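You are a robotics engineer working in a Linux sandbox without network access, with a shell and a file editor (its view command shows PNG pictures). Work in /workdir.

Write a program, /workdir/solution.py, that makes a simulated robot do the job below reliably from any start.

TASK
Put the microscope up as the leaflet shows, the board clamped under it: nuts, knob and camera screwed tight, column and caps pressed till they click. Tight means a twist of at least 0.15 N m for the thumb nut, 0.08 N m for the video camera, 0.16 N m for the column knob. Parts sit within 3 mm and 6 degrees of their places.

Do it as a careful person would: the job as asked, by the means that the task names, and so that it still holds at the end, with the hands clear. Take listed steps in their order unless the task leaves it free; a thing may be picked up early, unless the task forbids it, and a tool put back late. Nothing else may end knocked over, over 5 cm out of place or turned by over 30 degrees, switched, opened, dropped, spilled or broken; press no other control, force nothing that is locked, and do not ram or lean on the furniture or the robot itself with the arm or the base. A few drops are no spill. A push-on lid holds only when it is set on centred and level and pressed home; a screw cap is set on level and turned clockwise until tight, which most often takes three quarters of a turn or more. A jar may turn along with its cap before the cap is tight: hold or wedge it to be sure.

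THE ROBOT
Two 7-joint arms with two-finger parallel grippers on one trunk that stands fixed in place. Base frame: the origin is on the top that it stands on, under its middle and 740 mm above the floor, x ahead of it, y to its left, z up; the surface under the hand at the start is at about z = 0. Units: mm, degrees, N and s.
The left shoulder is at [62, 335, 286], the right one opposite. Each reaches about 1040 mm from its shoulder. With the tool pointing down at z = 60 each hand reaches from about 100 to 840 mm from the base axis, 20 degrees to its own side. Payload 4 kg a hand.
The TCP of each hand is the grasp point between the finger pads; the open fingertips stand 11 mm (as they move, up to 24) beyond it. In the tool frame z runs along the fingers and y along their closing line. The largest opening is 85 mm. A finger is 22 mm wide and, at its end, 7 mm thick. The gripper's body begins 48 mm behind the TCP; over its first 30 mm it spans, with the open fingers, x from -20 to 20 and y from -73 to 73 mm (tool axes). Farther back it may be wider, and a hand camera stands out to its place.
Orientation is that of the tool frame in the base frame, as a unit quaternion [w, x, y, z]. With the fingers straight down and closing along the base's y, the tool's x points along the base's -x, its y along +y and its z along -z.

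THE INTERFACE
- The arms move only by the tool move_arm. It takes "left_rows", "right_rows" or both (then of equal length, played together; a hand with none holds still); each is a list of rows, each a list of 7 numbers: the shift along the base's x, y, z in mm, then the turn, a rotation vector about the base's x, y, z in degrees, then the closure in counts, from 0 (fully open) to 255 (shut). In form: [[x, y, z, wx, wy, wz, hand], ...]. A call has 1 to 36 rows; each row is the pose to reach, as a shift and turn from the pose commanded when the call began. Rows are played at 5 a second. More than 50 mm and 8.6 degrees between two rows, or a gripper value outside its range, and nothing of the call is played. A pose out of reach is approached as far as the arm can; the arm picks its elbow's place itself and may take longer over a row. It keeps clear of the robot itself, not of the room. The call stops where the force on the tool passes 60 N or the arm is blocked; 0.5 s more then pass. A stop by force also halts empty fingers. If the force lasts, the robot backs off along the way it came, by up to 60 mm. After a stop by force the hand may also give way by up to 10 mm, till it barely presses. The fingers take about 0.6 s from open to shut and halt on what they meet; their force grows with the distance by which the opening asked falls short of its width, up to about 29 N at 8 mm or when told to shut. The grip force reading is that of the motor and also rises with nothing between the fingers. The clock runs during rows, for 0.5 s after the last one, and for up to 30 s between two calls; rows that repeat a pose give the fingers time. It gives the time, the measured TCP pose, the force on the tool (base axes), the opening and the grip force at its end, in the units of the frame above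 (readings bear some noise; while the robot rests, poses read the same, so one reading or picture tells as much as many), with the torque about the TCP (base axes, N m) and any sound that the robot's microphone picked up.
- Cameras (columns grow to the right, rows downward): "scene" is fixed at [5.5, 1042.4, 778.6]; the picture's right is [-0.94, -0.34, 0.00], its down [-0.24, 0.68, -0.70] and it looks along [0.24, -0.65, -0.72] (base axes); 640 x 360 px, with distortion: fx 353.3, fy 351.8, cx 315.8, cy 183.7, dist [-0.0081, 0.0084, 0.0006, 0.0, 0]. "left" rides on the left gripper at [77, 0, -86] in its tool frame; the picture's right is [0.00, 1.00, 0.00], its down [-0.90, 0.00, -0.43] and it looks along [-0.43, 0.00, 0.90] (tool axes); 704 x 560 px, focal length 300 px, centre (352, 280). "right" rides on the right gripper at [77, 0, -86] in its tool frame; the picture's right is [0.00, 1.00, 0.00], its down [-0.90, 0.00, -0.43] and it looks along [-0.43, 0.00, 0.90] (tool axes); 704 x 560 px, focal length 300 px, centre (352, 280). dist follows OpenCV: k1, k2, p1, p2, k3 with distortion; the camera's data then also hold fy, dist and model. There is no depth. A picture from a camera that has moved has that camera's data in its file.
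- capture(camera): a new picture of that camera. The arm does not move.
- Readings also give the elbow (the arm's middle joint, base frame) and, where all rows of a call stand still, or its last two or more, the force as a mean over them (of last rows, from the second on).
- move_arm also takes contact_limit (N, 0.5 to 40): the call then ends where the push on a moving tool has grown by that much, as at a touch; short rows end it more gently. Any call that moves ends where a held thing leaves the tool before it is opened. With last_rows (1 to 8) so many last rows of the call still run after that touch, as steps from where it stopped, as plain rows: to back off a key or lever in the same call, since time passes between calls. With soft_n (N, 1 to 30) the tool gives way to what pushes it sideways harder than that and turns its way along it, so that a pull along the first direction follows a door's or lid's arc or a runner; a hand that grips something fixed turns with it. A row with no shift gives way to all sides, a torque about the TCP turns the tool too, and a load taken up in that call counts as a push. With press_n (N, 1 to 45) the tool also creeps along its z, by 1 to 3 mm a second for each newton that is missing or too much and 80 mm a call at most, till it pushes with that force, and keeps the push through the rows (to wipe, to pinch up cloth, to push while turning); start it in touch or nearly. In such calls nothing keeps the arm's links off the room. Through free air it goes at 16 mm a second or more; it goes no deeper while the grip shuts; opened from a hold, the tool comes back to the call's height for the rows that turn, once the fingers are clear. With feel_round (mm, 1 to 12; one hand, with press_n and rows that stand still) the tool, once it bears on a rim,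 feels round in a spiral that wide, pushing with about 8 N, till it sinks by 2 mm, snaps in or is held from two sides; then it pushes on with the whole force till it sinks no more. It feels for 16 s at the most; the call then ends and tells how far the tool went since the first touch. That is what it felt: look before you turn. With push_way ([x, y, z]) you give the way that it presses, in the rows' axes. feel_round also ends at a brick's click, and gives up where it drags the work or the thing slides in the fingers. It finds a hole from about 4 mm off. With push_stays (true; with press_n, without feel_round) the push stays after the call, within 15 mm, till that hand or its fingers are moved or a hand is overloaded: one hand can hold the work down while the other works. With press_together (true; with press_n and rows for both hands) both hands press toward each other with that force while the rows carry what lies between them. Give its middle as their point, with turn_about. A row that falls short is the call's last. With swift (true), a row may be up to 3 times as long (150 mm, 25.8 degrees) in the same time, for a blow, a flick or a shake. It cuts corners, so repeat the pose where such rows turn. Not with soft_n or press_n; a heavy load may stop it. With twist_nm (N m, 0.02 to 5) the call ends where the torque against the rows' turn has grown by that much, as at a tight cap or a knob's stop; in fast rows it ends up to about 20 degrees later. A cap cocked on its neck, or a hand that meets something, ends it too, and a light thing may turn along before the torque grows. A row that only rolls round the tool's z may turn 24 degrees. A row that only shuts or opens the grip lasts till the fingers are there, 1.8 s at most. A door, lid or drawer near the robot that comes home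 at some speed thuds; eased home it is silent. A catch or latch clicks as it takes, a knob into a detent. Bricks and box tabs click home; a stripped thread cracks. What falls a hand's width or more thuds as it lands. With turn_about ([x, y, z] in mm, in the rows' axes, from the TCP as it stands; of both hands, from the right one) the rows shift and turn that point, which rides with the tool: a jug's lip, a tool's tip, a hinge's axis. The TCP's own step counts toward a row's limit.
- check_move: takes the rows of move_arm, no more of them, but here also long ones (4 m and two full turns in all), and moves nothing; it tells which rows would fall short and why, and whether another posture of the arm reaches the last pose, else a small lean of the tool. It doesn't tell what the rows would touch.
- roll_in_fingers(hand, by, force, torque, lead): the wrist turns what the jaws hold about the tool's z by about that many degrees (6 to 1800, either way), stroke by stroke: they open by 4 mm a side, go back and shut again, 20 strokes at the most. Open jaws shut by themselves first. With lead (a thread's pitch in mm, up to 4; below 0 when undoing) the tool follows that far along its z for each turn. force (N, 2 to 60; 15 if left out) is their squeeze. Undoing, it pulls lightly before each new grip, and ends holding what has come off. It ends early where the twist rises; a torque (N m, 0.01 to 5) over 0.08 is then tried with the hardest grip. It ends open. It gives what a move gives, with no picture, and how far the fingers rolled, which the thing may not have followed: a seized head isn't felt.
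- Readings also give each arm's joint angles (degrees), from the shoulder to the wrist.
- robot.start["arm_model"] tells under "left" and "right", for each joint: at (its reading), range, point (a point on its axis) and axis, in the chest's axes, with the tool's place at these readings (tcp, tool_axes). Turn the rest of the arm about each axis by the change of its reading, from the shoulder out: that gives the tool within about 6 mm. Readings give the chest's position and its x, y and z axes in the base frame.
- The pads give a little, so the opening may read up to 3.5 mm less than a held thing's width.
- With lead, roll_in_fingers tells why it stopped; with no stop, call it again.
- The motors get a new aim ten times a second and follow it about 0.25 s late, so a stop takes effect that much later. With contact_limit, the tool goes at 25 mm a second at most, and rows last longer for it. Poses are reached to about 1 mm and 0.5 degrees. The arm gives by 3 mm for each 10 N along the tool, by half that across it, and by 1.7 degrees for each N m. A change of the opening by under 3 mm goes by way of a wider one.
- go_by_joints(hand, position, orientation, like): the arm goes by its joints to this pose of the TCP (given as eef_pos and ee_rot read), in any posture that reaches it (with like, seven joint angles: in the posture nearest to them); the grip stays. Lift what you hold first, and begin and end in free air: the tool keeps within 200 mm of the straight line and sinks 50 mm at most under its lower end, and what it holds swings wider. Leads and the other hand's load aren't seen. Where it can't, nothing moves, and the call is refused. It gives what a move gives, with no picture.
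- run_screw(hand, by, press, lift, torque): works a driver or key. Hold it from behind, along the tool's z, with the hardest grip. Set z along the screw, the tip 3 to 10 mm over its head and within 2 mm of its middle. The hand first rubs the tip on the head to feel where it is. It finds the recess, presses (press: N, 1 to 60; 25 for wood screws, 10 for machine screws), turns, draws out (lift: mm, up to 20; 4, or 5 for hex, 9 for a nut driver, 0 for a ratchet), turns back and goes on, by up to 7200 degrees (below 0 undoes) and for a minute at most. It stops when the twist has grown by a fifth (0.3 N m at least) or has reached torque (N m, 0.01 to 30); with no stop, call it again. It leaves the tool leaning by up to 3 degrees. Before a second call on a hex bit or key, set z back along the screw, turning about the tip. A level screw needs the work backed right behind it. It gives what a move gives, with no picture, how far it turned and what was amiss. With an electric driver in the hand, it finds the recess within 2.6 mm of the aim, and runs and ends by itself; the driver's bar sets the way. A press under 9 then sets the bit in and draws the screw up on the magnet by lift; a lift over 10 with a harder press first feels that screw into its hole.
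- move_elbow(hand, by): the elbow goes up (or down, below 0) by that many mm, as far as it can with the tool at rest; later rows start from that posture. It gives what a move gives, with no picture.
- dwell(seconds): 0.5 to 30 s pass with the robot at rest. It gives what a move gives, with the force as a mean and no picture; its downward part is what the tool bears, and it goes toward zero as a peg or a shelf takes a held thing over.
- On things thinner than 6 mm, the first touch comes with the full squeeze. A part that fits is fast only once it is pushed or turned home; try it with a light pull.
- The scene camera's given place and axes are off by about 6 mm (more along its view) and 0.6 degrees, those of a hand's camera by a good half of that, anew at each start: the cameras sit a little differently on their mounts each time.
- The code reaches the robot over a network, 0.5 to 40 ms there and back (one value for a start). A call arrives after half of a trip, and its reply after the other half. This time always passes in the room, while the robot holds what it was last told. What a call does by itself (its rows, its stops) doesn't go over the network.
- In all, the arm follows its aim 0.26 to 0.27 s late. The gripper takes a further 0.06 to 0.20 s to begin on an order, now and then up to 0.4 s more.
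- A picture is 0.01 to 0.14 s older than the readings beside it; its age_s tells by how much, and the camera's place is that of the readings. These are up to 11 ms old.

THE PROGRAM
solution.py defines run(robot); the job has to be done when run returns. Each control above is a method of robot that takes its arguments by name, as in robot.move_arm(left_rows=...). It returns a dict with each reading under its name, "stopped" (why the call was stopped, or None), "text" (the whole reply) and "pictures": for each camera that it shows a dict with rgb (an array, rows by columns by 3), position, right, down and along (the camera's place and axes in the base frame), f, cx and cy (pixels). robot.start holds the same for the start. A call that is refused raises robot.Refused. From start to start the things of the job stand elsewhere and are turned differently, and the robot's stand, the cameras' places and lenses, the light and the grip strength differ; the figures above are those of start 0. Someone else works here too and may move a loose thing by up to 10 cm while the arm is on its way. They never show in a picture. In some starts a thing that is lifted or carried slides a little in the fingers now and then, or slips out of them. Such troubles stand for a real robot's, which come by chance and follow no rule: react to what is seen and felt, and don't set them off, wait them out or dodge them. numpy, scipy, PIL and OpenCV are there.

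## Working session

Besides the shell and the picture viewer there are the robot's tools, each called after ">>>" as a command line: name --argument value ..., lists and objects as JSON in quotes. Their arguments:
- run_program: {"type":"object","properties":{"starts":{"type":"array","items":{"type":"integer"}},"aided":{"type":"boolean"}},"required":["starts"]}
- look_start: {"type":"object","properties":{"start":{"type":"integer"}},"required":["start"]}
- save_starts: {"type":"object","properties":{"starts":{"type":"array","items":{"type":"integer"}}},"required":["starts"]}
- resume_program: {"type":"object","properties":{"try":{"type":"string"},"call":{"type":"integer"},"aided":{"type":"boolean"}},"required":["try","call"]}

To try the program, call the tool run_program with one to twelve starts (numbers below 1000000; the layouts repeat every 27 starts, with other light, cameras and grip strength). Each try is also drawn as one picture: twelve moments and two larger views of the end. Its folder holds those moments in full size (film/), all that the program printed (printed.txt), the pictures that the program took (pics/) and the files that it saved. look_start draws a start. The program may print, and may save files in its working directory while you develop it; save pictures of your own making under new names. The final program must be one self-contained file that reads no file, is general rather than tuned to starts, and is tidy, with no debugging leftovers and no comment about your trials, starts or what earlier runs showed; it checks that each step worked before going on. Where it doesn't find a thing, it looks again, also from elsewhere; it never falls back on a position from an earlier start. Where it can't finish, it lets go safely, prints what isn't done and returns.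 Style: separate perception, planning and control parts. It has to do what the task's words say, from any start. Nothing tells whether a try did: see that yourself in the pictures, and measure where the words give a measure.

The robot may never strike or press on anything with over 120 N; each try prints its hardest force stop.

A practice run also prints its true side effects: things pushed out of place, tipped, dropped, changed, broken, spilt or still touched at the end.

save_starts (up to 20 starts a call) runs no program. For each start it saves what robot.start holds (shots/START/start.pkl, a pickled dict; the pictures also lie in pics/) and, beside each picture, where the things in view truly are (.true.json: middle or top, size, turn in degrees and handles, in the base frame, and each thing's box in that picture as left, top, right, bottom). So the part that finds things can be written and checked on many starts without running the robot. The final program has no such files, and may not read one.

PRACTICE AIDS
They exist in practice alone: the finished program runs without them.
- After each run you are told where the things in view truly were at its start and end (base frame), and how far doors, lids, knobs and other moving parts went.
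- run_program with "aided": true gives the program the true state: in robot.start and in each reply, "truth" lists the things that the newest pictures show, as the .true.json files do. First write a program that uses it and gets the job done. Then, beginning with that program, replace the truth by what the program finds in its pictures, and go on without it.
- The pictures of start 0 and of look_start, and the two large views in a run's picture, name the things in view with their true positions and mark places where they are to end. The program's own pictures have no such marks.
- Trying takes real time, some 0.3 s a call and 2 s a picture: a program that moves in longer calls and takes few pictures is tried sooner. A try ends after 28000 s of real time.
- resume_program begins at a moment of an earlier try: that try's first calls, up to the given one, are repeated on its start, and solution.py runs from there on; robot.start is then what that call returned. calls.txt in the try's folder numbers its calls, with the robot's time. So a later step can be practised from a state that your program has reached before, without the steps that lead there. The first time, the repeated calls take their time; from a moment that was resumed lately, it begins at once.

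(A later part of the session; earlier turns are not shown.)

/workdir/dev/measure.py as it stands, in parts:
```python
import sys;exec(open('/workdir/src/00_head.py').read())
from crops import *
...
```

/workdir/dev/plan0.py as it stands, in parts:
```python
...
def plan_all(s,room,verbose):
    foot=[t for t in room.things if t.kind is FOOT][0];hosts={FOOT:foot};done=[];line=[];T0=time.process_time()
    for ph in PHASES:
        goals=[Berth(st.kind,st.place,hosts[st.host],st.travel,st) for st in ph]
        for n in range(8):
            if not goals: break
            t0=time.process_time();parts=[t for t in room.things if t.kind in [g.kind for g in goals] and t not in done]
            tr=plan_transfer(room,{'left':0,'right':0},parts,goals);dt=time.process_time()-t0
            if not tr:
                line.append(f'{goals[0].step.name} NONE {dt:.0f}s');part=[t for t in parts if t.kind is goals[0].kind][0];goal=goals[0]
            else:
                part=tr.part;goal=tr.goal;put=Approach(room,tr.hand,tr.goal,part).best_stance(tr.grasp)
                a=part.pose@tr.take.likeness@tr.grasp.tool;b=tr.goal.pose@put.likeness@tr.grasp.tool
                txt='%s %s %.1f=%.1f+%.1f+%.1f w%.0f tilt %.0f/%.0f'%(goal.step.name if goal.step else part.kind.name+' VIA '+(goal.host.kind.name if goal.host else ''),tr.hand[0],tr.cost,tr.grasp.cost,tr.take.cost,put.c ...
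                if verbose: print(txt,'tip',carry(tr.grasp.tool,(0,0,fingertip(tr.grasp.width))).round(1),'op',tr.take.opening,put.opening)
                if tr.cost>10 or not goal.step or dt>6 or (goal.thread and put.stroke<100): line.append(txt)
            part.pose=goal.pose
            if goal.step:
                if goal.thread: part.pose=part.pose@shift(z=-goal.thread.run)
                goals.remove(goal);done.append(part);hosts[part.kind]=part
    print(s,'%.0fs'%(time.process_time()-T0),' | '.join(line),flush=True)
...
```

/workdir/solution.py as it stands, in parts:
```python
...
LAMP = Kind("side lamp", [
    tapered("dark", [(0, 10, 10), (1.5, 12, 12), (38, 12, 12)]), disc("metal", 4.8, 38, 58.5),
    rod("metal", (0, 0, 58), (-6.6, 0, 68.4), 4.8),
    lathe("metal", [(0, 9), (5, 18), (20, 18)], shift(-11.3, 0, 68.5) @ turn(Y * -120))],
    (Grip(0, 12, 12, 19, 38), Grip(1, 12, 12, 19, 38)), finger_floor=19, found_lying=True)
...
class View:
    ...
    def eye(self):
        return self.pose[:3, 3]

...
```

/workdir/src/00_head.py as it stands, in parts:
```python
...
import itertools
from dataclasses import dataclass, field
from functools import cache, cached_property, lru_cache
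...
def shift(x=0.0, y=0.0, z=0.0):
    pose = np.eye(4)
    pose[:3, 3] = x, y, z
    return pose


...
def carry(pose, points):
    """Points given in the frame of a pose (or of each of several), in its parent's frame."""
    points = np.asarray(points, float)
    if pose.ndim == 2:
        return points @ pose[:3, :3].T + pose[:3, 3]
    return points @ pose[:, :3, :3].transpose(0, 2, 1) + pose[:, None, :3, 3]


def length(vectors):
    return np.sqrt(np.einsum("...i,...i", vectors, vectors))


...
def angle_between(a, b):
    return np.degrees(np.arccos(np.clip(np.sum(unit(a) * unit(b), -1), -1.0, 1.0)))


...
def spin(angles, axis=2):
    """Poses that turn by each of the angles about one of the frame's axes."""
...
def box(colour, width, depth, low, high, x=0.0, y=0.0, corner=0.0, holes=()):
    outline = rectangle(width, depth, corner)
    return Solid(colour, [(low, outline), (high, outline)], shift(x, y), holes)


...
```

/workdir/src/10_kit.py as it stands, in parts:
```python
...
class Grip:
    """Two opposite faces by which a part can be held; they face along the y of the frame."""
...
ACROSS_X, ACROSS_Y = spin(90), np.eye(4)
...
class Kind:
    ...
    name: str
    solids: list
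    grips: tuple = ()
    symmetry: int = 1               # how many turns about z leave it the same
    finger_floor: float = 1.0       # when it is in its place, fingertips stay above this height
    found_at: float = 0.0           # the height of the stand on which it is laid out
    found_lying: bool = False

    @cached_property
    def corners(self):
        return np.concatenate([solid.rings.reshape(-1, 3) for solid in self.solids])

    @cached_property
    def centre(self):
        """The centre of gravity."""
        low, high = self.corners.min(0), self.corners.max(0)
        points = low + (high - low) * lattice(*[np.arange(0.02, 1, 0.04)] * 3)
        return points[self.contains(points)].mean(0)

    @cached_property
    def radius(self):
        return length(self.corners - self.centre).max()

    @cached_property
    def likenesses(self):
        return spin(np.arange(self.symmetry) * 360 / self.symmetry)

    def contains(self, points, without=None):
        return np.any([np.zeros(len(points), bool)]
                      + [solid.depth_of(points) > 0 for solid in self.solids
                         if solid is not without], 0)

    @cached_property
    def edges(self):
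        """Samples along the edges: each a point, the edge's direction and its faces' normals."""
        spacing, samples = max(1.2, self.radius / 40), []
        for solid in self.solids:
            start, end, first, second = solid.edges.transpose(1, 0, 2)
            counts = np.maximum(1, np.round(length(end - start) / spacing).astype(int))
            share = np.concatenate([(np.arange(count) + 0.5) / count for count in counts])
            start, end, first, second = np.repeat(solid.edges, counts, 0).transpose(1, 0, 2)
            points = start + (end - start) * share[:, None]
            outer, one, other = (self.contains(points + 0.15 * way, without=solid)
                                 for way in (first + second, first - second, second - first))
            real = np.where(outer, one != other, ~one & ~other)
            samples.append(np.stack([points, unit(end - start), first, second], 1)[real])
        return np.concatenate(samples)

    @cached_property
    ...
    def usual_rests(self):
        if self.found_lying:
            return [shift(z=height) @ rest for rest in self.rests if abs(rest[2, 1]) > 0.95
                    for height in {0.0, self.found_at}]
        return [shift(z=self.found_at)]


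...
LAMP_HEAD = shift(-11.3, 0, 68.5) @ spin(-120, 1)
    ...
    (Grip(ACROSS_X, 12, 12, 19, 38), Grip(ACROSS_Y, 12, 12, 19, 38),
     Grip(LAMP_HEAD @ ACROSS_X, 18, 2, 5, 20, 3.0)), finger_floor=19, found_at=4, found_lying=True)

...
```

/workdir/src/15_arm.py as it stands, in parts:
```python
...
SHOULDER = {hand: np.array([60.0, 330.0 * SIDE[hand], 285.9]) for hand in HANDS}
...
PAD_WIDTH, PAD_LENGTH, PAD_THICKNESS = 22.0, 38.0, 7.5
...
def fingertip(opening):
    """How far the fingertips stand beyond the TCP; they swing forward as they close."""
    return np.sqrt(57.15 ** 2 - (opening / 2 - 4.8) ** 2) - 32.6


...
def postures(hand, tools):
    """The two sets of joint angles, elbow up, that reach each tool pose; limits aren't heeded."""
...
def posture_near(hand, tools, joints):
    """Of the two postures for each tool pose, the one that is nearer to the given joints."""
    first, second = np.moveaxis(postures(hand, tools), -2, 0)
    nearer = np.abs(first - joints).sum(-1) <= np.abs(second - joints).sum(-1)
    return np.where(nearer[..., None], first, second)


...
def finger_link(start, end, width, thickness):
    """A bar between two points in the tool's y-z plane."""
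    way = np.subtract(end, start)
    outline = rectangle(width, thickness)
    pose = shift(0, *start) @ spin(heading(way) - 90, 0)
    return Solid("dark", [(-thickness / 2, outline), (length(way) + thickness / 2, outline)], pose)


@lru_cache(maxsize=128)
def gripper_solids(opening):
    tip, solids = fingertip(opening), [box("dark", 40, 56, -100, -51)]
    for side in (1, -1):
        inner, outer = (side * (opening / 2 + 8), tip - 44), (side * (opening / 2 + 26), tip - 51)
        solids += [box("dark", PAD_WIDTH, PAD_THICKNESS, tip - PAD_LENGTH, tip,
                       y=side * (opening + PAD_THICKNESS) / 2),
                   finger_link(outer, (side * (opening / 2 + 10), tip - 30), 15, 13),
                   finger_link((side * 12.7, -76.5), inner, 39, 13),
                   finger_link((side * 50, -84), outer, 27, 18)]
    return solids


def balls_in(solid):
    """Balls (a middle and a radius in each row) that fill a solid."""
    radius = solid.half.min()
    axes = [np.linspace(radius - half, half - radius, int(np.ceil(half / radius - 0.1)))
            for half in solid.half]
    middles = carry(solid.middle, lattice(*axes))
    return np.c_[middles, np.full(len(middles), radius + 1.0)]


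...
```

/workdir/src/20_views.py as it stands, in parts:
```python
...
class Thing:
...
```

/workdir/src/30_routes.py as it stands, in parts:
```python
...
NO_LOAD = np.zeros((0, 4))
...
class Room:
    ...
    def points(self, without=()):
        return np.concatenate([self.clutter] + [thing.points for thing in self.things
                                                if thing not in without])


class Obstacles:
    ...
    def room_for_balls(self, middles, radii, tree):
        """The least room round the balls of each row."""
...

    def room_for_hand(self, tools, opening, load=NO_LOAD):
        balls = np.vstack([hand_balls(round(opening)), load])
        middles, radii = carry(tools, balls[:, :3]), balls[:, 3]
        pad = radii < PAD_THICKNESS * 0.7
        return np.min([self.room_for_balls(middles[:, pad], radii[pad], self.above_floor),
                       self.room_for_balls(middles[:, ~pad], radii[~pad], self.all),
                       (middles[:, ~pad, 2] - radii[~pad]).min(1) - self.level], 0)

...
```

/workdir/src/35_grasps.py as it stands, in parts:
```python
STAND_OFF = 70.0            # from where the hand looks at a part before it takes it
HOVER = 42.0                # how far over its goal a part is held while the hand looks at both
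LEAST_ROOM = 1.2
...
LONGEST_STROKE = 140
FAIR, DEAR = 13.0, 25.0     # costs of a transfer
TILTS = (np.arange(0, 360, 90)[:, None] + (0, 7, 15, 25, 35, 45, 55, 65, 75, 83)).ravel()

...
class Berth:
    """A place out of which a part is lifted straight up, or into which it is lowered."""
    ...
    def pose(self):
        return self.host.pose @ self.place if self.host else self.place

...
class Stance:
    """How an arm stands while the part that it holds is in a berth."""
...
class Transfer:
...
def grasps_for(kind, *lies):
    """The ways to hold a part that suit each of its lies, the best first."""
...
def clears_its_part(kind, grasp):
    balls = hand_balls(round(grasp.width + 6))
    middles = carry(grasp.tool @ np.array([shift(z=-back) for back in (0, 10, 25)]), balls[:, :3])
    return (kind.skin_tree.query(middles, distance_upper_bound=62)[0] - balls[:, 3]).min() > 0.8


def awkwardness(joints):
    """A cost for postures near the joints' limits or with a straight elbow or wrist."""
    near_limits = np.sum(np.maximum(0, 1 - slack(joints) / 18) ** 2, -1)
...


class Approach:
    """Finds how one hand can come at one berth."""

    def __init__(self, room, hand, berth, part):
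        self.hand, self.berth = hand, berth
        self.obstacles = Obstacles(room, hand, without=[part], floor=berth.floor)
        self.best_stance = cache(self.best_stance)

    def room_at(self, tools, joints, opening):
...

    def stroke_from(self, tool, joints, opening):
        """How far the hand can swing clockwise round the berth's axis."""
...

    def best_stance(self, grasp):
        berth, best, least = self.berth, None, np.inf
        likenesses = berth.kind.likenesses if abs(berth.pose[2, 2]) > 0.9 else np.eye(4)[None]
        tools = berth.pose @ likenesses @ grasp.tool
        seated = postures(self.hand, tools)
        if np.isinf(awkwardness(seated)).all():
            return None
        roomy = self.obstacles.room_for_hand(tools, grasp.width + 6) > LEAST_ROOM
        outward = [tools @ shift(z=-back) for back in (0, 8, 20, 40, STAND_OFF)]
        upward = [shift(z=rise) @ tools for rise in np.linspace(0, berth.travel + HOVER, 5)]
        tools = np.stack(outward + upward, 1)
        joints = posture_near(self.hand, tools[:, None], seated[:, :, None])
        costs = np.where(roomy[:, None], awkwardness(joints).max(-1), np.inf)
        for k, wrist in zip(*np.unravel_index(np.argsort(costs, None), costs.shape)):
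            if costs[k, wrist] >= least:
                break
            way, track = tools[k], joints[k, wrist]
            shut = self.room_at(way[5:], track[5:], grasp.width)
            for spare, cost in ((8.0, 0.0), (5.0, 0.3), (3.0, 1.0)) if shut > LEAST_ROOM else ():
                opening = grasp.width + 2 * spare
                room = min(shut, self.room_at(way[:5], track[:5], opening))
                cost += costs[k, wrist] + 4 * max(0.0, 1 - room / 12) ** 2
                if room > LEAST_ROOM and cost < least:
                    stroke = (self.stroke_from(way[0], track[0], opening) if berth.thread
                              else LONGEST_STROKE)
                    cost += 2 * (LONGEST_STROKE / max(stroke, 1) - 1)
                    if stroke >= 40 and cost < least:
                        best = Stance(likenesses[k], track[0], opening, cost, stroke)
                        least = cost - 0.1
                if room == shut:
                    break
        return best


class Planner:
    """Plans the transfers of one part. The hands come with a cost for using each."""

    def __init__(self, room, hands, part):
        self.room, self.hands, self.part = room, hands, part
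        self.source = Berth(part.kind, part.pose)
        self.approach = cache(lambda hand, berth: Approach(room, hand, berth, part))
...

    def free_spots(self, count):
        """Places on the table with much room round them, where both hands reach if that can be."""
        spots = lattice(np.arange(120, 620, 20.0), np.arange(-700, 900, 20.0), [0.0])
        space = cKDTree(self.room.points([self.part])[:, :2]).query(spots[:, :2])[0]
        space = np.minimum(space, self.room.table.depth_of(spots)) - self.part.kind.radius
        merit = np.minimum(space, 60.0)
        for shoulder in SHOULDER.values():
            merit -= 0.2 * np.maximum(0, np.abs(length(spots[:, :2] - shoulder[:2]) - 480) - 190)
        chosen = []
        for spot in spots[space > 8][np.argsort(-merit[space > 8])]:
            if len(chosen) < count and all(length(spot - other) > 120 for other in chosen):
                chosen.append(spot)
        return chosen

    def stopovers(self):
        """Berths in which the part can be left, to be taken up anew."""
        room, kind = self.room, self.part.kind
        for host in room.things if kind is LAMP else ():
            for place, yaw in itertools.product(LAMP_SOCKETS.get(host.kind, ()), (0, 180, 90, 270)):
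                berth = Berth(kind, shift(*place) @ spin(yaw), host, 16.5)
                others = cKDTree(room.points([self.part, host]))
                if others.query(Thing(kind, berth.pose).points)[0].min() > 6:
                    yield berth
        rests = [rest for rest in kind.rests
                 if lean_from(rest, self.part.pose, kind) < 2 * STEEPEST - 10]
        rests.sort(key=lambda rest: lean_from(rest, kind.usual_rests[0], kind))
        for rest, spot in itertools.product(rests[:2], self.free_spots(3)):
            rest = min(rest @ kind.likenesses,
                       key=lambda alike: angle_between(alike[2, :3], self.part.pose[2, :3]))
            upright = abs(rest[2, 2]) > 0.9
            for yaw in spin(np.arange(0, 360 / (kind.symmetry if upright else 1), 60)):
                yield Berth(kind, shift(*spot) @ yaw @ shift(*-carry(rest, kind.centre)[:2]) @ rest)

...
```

```bash
cd /workdir && export OPENBLAS_NUM_THREADS=1 && python - <<'E'
s=open('src/35_grasps.py').read()
a=s.index('    def best_stance(self, grasp):');b=s.index('    def free_spots')
s=s[:a]+'''    def best_stance(self, grasp):
        berth, best, least = self.berth, None, np.inf
        likenesses = berth.kind.likenesses if is_upright(berth.pose) else np.eye(4)[None]
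        tools = berth.pose @ likenesses @ grasp.tool
        seated = postures(self.hand, tools)
        if np.isinf(awkwardness(seated)).all():
            return None
        costs = tightness(self.obstacles.room_for_hand(tools, grasp.width))
        if np.isinf(costs).all():
            return None
        outward = [tools @ shift(z=-back) for back in (0, 8, 20, 40, STAND_OFF)]
        upward = [shift(z=rise) @ tools for rise in np.linspace(0, berth.travel + HOVER, 5)]
        tools = np.stack(outward + upward, 1)
        joints = posture_near(self.hand, tools[:, None], seated[:, :, None])
        awkward = awkwardness(joints).max(-1)
        costs = costs[:, None] + awkward
        for k, wrist in zip(*np.unravel_index(np.argsort(costs, None), costs.shape)):
            if costs[k, wrist] >= least:
                break
            way, track = tools[k], joints[k, wrist]
            shut = self.room_at(way[5:], track[5:], grasp.width)
            for spare, cost in ((8.0, 0.0), (5.0, 0.3), (3.0, 1.0)) if shut > LEAST_ROOM else ():
                opening = grasp.width + 2 * spare
                room = min(shut, self.room_at(way[:5], track[:5], opening))
                cost += awkward[k, wrist] + tightness(room)
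                if cost < least:
                    stroke = (self.stroke_from(way[0], track[0], opening) if berth.thread
                              else LONGEST_STROKE)
                    cost += 2 * (LONGEST_STROKE / max(stroke, 1) - 1)
                    if stroke >= 40 and cost < least:
                        best = Stance(likenesses[k], track[0], opening, cost, stroke)
                        least = 0.8 * cost - 0.1
                if room == shut:
                    break
        return best


class Planner:
    """Plans the transfers of one part. The hands come with a cost for using each."""

    def __init__(self, room, hands, part):
        self.room, self.hands, self.part = room, hands, part
        self.source = Berth(part.kind, part.pose)
        self.approach = cache(lambda hand, berth: Approach(room, hand, berth, part))

    def transfer(self, source, goal, budget):
        """The best way from one berth to another in a single grasp, if any is cheap enough."""
        kind, best = self.part.kind, None
        hands = [hand for hand in self.hands if within_reach(hand, source) and within_reach(hand, goal)]
        for grasp, hand in itertools.product(grasps_for(kind, source.lie, goal.lie), hands):
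            cost = self.hands[hand] + grasp.cost
            take = (cost < budget and clears_its_part(kind, grasp)
                    and self.approach(hand, source).best_stance(grasp))
            put = take and cost + take.cost < budget and self.approach(hand, goal).best_stance(grasp)
            if put and cost + take.cost + put.cost < budget:
                best = Transfer(self.part, hand, grasp, take, goal, cost + take.cost + put.cost)
                budget = 0.9 * best.cost - 0.1
        return best

    def first_of(self, count, source, goal, budget):
        """The first of so many transfers from one berth to another, with the cost of them all."""
        if count == 1:
            return self.transfer(source, goal, min(budget, DEAR))
        best = None
        for stopover in self.stopovers if self.transfer(goal, goal, DEAR) else ():
            first = self.transfer(source, stopover, min(budget - 2 * REGRASP, DEAR))
            onward = first and self.first_of(count - 1, stopover, goal, budget - first.cost - REGRASP)
            if onward:
                best = replace(first, cost=first.cost + REGRASP + onward.cost)
                budget = 0.9 * best.cost
                if best.cost < FAIR * count:
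                    break
        return best

'''+s[b:]
a=s.index('    def stopovers(self):')
s=s[:a]+'''    @cached_property
    def stopovers(self):
        """Berths in which the part can be left, to be taken up anew."""
        room, kind, lie, berths = self.room, self.part.kind, self.part.pose, []
        for host in room.things if kind is LAMP else ():
            for place, yaw in itertools.product(LAMP_SOCKETS.get(host.kind, ()), (0, 180, 90, 270)):
                berth = Berth(kind, shift(*place) @ spin(yaw), host, 16.5)
                others = cKDTree(room.points([self.part, host]))
                if others.query(Thing(kind, berth.pose).points)[0].min() > 6:
                    berths.append(berth)
        usual = kind.usual_rests[0]
        rests = sorted(kind.rests, key=lambda rest: lean_from(rest, lie, kind) if kind.found_lying
                       else lean_from(rest, usual, kind) + lean_from(rest, lie, kind) / 2)
        for rest, spot in itertools.product(rests[:1 if kind.found_lying or lie[2, 2] > 0.9 else 2],
                                            self.free_spots(3)):
            rest = min(rest @ kind.likenesses, key=lambda alike: angle_between(alike[2, :3], lie[2, :3]))
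            rest = shift(*-carry(rest, kind.centre)[:2]) @ rest
            yaws = np.arange(0, 360 / (kind.symmetry if is_upright(rest) else 1), 60)
            berths += [Berth(kind, shift(*spot) @ yaw @ rest) for yaw in spin(yaws)]
        return berths


def plan_transfer(room, hands, parts, goal):
    """Which of the parts to take and where to bring it: to the goal, or else to a stopover."""
    planners, best = [Planner(room, hands, part) for part in parts], None
    for count in (1, 2, 3):
        for planner in planners:
            if count == 1 or not best or best.cost > FAIR * count:
                best = planner.first_of(count, planner.source, goal, best.cost if best else np.inf) or best
        if best and best.cost < FAIR * (count + 1):
            break
    return best
'''
s=s.replace('FAIR, DEAR = 13.0, 25.0     # costs of a transfer\n','FAIR, DEAR = 6.5, 20.0      # costs of one transfer\nREGRASP = 2.5               # the cost of setting a part down and taking it up again\n')
s=s.replace('class Approach:','''def tightness(room):
    """A cost for having little room."""
    return np.where(room > LEAST_ROOM, 4 * np.maximum(0.0, 1 - room / 14) ** 2, np.inf)


def is_upright(pose):
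    return abs(pose[2, 2]) > 0.9


def within_reach(hand, berth):
    return length((berth.pose[:3, 3] - SHOULDER[hand])[:2]) < 960


def lean_from(one, other, kind):
    """How far a part has to be tipped to get from one lie into another."""
    return angle_between((one @ kind.likenesses)[:, 2, :3], other[2, :3]).min()


class Approach:''')
open('src/35_grasps.py','w').write(s)
s=open('src/00_head.py').read().replace('import dataclass, field','import dataclass, field, replace');open('src/00_head.py','w').write(s)
s=open('src/30_routes.py').read()
s=s.replace("        return np.min([self.room_for_balls(middles[:, pad], radii[pad], self.above_floor),","        return np.min([3 * self.room_for_balls(middles[:, pad], radii[pad], self.above_floor) - 1.5,")
s=s.replace('''    def room_for_hand(self, tools, opening, load=NO_LOAD):
''','''    def room_for_hand(self, tools, opening, load=NO_LOAD):
        """The room round the hand. That round the pads counts more, as their place is surer."""
''')
open('src/30_routes.py','w').write(s)
s=open('dev/plan0.py').read()
s=s.replace("tr=plan_transfer(room,{'left':0,'right':0},parts,goals);","tr=next(filter(None,(plan_transfer(room,{'left':0,'right':0},[t for t in parts if t.kind is g.kind],g) for g in goals)),None);")
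open('dev/plan0.py','w').write(s)
E
(timeout 570 python dev/plan0.py 7 0 1 2 3 4 5 13 > /tmp/a.txt 2>&1 &  timeout 570 python dev/plan0.py 24 6 8 9 10 11 12 > /tmp/b.txt 2>&1; wait); cat /tmp/a.txt /tmp/b.txt
```

```text
7 38s side lamp VIA rack r 14.0=5.0+0.2+0.3 w12 tilt -33/55 22.3s
0 32s side lamp VIA rack r 12.6=5.0+0.3+0.3 w12 tilt -34/55 7.7s | side lamp VIA foot l 11.2=5.2+0.1+0.4 w12 tilt -22/65 2.1s
1 31s side lamp VIA foot l 14.3=5.1+1.4+0.4 w12 tilt -32/55 14.0s | side lamp VIA  l 11.1=1.4+0.0+1.0 w12 tilt 2/2 1.3s
2 59s lower spacer l 4.7=2.3+0.1+2.2 w36 tilt -25/-25 8.9s | side lamp VIA foot r 16.7=5.0+0.0+0.8 w12 tilt -33/55 32.5s | side lamp VIA  r 10.9=1.4+0.3+0.1 w12 tilt -3/-2 1.8s
3 33s lower spacer l 5.4=2.3+1.0+2.1 w36 tilt -25/-25 8.4s | side lamp VIA rack r 12.4=5.0+0.2+0.2 w12 tilt -34/55 6.5s | side lamp VIA foot r 15.4=6.5+3.7+0.3 w12 tilt 33/-55 8.0s
4 39s side lamp VIA foot l 15.8=5.2+1.8+0.4 w12 tilt -43/45 19.1s | side lamp VIA  l 16.2=1.7+1.2+0.2 w12 tilt -6/-2 5.9s | left side lamp l 10.6=7.7+0.4+2.5 w12 tilt 63/-25 0.3s
24 118s right thumb nut l 4.2=3.2+0.0+1.1 w24 tilt -15/-15 str 100 23.0s | side lamp VIA  l 22.8=1.6+3.5+0.4 w12 tilt 6/5 32.2s | side lamp VIA foot l 14.9=5.1+0.1+0.6 w12 tilt -33/55 18.8s | side lamp VIA  r 21.1=5.7+1.9+0.2 w18 tilt -7/-7 12.0s | side lamp VIA foot l 10.7=5.1+0.1+0.6 w12 tilt -33/55 3.4s
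6 17s right side lamp NONE 0s
8 53s board clamp VIA  r 8.1=2.2+0.4+0.2 w16 tilt -15/-15 0.8s | lower spacer l 4.4=3.2+0.1+1.0 w36 tilt -35/-35 7.3s | side lamp VIA foot l 13.2=5.1+0.3+1.0 w12 tilt -32/55 31.9s
9 44s lower spacer r 4.3=2.3+0.0+1.9 w36 tilt -25/-25 7.9s | side lamp VIA foot r 15.8=5.2+2.0+0.4 w12 tilt -23/65 19.1s | side lamp VIA  r 15.0=1.4+0.2+0.2 w12 tilt -1/-2 6.7s | left side lamp l 10.6=7.7+2.7+0.2 w12 tilt 63/-25 0.7s
10 77s left thumb nut r 1.9=1.9+0.0+0.0 w24 tilt 0/0 str 140 21.8s | lower spacer l 4.5=2.3+0.1+2.1 w36 tilt -25/-25 6.1s | side lamp VIA foot l 15.8=4.9+0.2+0.9 w12 tilt 32/-55 29.1s | side lamp VIA rack r 12.5=4.9+0.8+2.1 w12 tilt 32/-55 2.7s
11 48s lower spacer l 4.5=2.3+0.1+2.1 w36 tilt -25/-25 7.6s | side lamp VIA foot r 16.1=5.1+0.3+2.0 w12 tilt -23/65 20.9s | side lamp VIA  l 12.4=1.5+0.2+0.2 w12 tilt -5/-5 3.3s
12 65s lower spacer r 5.0=2.2+0.3+2.5 w28 tilt -25/-25 13.1s | side lamp VIA rack r 13.8=5.2+0.0+0.6 w12 tilt -34/55 34.4s | side lamp VIA rack r 11.5=5.1+1.0+1.6 w12 tilt 32/-55 1.9s
```

```bash
cd /workdir && export OPENBLAS_NUM_THREADS=1 && python - <<'E'
s=open('src/15_arm.py').read()
a=s.index('@lru_cache(maxsize=128)\ndef gripper_solids');b=s.index('def balls_in')
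s=s[:a]+'''@lru_cache(maxsize=128)
def gripper_solids(opening):
    tip, solids = fingertip(opening), [box("dark", 40, 56, -100, -51)]
    crank = 0.6 - np.arcsin((opening / 2 - 4.8) / 57.15)
    joints = np.array([(12.7, -76.5), (opening / 2 + 8, tip - 44), (opening / 2 + 10, tip - 30),
                       (opening / 2 + 26, tip - 51), (30.6, -82.5),
                       (30.6 + 31.7 * np.cos(crank), -82.5 + 31.7 * np.sin(crank))])
    for side in (1, -1):
        root, inner, pad, outer, drive, knuckle = joints * (side, 1)
        solids += [box("dark", PAD_WIDTH, PAD_THICKNESS, tip - PAD_LENGTH, tip,
                       y=side * (opening + PAD_THICKNESS) / 2),
                   finger_link(outer, pad, 15, 13), finger_link(root, inner, 39, 13),
                   finger_link(knuckle, outer, 27, 14), finger_link(drive, knuckle, 27, 14)]
    return solids


'''+s[b:]
open('src/15_arm.py','w').write(s)
s=open('src/10_kit.py').read()
s=s.replace("     Grip(LAMP_HEAD @ ACROSS_X, 18, 2, 5, 20, 3.0)), finger_floor","     *(Grip(LAMP_HEAD @ spin(roll), 18, 2, 5, 20, 3.0) for roll in (0, -20, 20))),\n    finger_floor")
open('src/10_kit.py','w').write(s)
E
cat > /tmp/l.py <<'E'
exec(open('/workdir/dev/lib.py').read())
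print(LAMP_HEAD, [g.frame[:3,1] for g in LAMP.grips])
for f in sorted(glob.glob('/workdir/runs/010_start7/pics/*.json'))[:6]: print(f,open(f).read()[:600])
E
python /tmp/l.py; ls runs/010_start7/pics runs/009_start7/pics
```

```text
[[ -0.5    0.    -0.87 -11.3 ]
 [  0.     1.     0.     0.  ]
 [  0.87   0.    -0.5   68.5 ]
 [  0.     0.     0.     1.  ]] [array([-1.,  0.,  0.]), array([0., 1., 0.]), array([0., 1., 0.]), array([-0.17,  0.94,  0.3 ]), array([ 0.17,  0.94, -0.3 ])]
/workdir/runs/010_start7/pics/083_right.json {"position": [293.0, 95.6, 277.2], "right": [0.004, -1.0, -0.001], "down": [-0.7943, -0.0037, 0.6074], "along": [-0.6074, -0.0016, -0.7944], "f": 300.2, "cx": 352.0, "cy": 280.0, "age_s": 0.021}
/workdir/runs/010_start7/pics/088_right.json {"position": [304.8, 93.7, 220.5], "right": [0.003, -1.0, -0.0022], "down": [-0.7946, -0.0037, 0.6072], "along": [-0.6072, -0.0, -0.7946], "f": 300.2, "cx": 352.0, "cy": 280.0, "age_s": 0.048}
/workdir/runs/010_start7/pics/109_right.json {"position": [308.9, 94.7, 249.0], "right": [0.0011, -1.0, 0.0001], "down": [-0.9017, -0.0009, 0.4324], "along": [-0.4324, -0.0007, -0.9017], "f": 300.2, "cx": 352.0, "cy": 280.0, "age_s": 0.045}
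/workdir/runs/010_start7/pics/115_right.json {"position": [308.3, 95.5, 261.2], "right": [0.0014, -1.0, -0.0003], "down": [-0.9022, -0.0013, 0.4312], "along": [-0.4312, -0.0004, -0.9022], "f": 300.2, "cx": 352.0, "cy": 280.0, "age_s": 0.047}
/workdir/runs/010_start7/pics/138_right.json {"position": [384.3, 94.2, 250.8], "right": [-0.004, -1.0, -0.0035], "down": [-0.5658, -0.0006, 0.8245], "along": [-0.8245, 0.0052, -0.5658], "f": 300.2, "cx": 352.0, "cy": 280.0, "age_s": 0.043}
/workdir/runs/010_start7/pics/148_right.json {"position": [304.4, 121.3, 252.1], "right": [0.3352, -0.9421, -0.001], "down": [-0.849, -0.3026, 0.4333], "along": [-0.4085, -0.1444, -0.9013], "f": 300.2, "cx": 352.0, "cy": 280.0, "age_s": 0.034}
runs/009_start7/pics:
000_left.json
000_left.png
000_right.json
000_right.png
000_scene.json
000_scene.png
023_left.json
023_left.png
030_left.json
030_left.png
033_left.json
033_left.png
054_left.json
054_left.png
059_left.json
059_left.png

runs/010_start7/pics:
083_right.json
083_right.png
088_right.json
088_right.png
109_right.json
109_right.png
115_right.json
115_right.png
138_right.json
138_right.png
148_right.json
148_right.png
151_right.json
151_right.png
154_right.json
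154_right.png
157_right.json
157_right.png
180_right.json
180_right.png
188_right.json
188_right.png
191_right.json
191_right.png
```

```bash
cd /workdir && sed -i 's/for roll in (0, -20, 20))/for roll in (0, -20, 20, 90))/' src/10_kit.py && cat src/[0-9]*.py dev/rec.py > solution.py && python -c "import solution"
```

```text
(no output)
```

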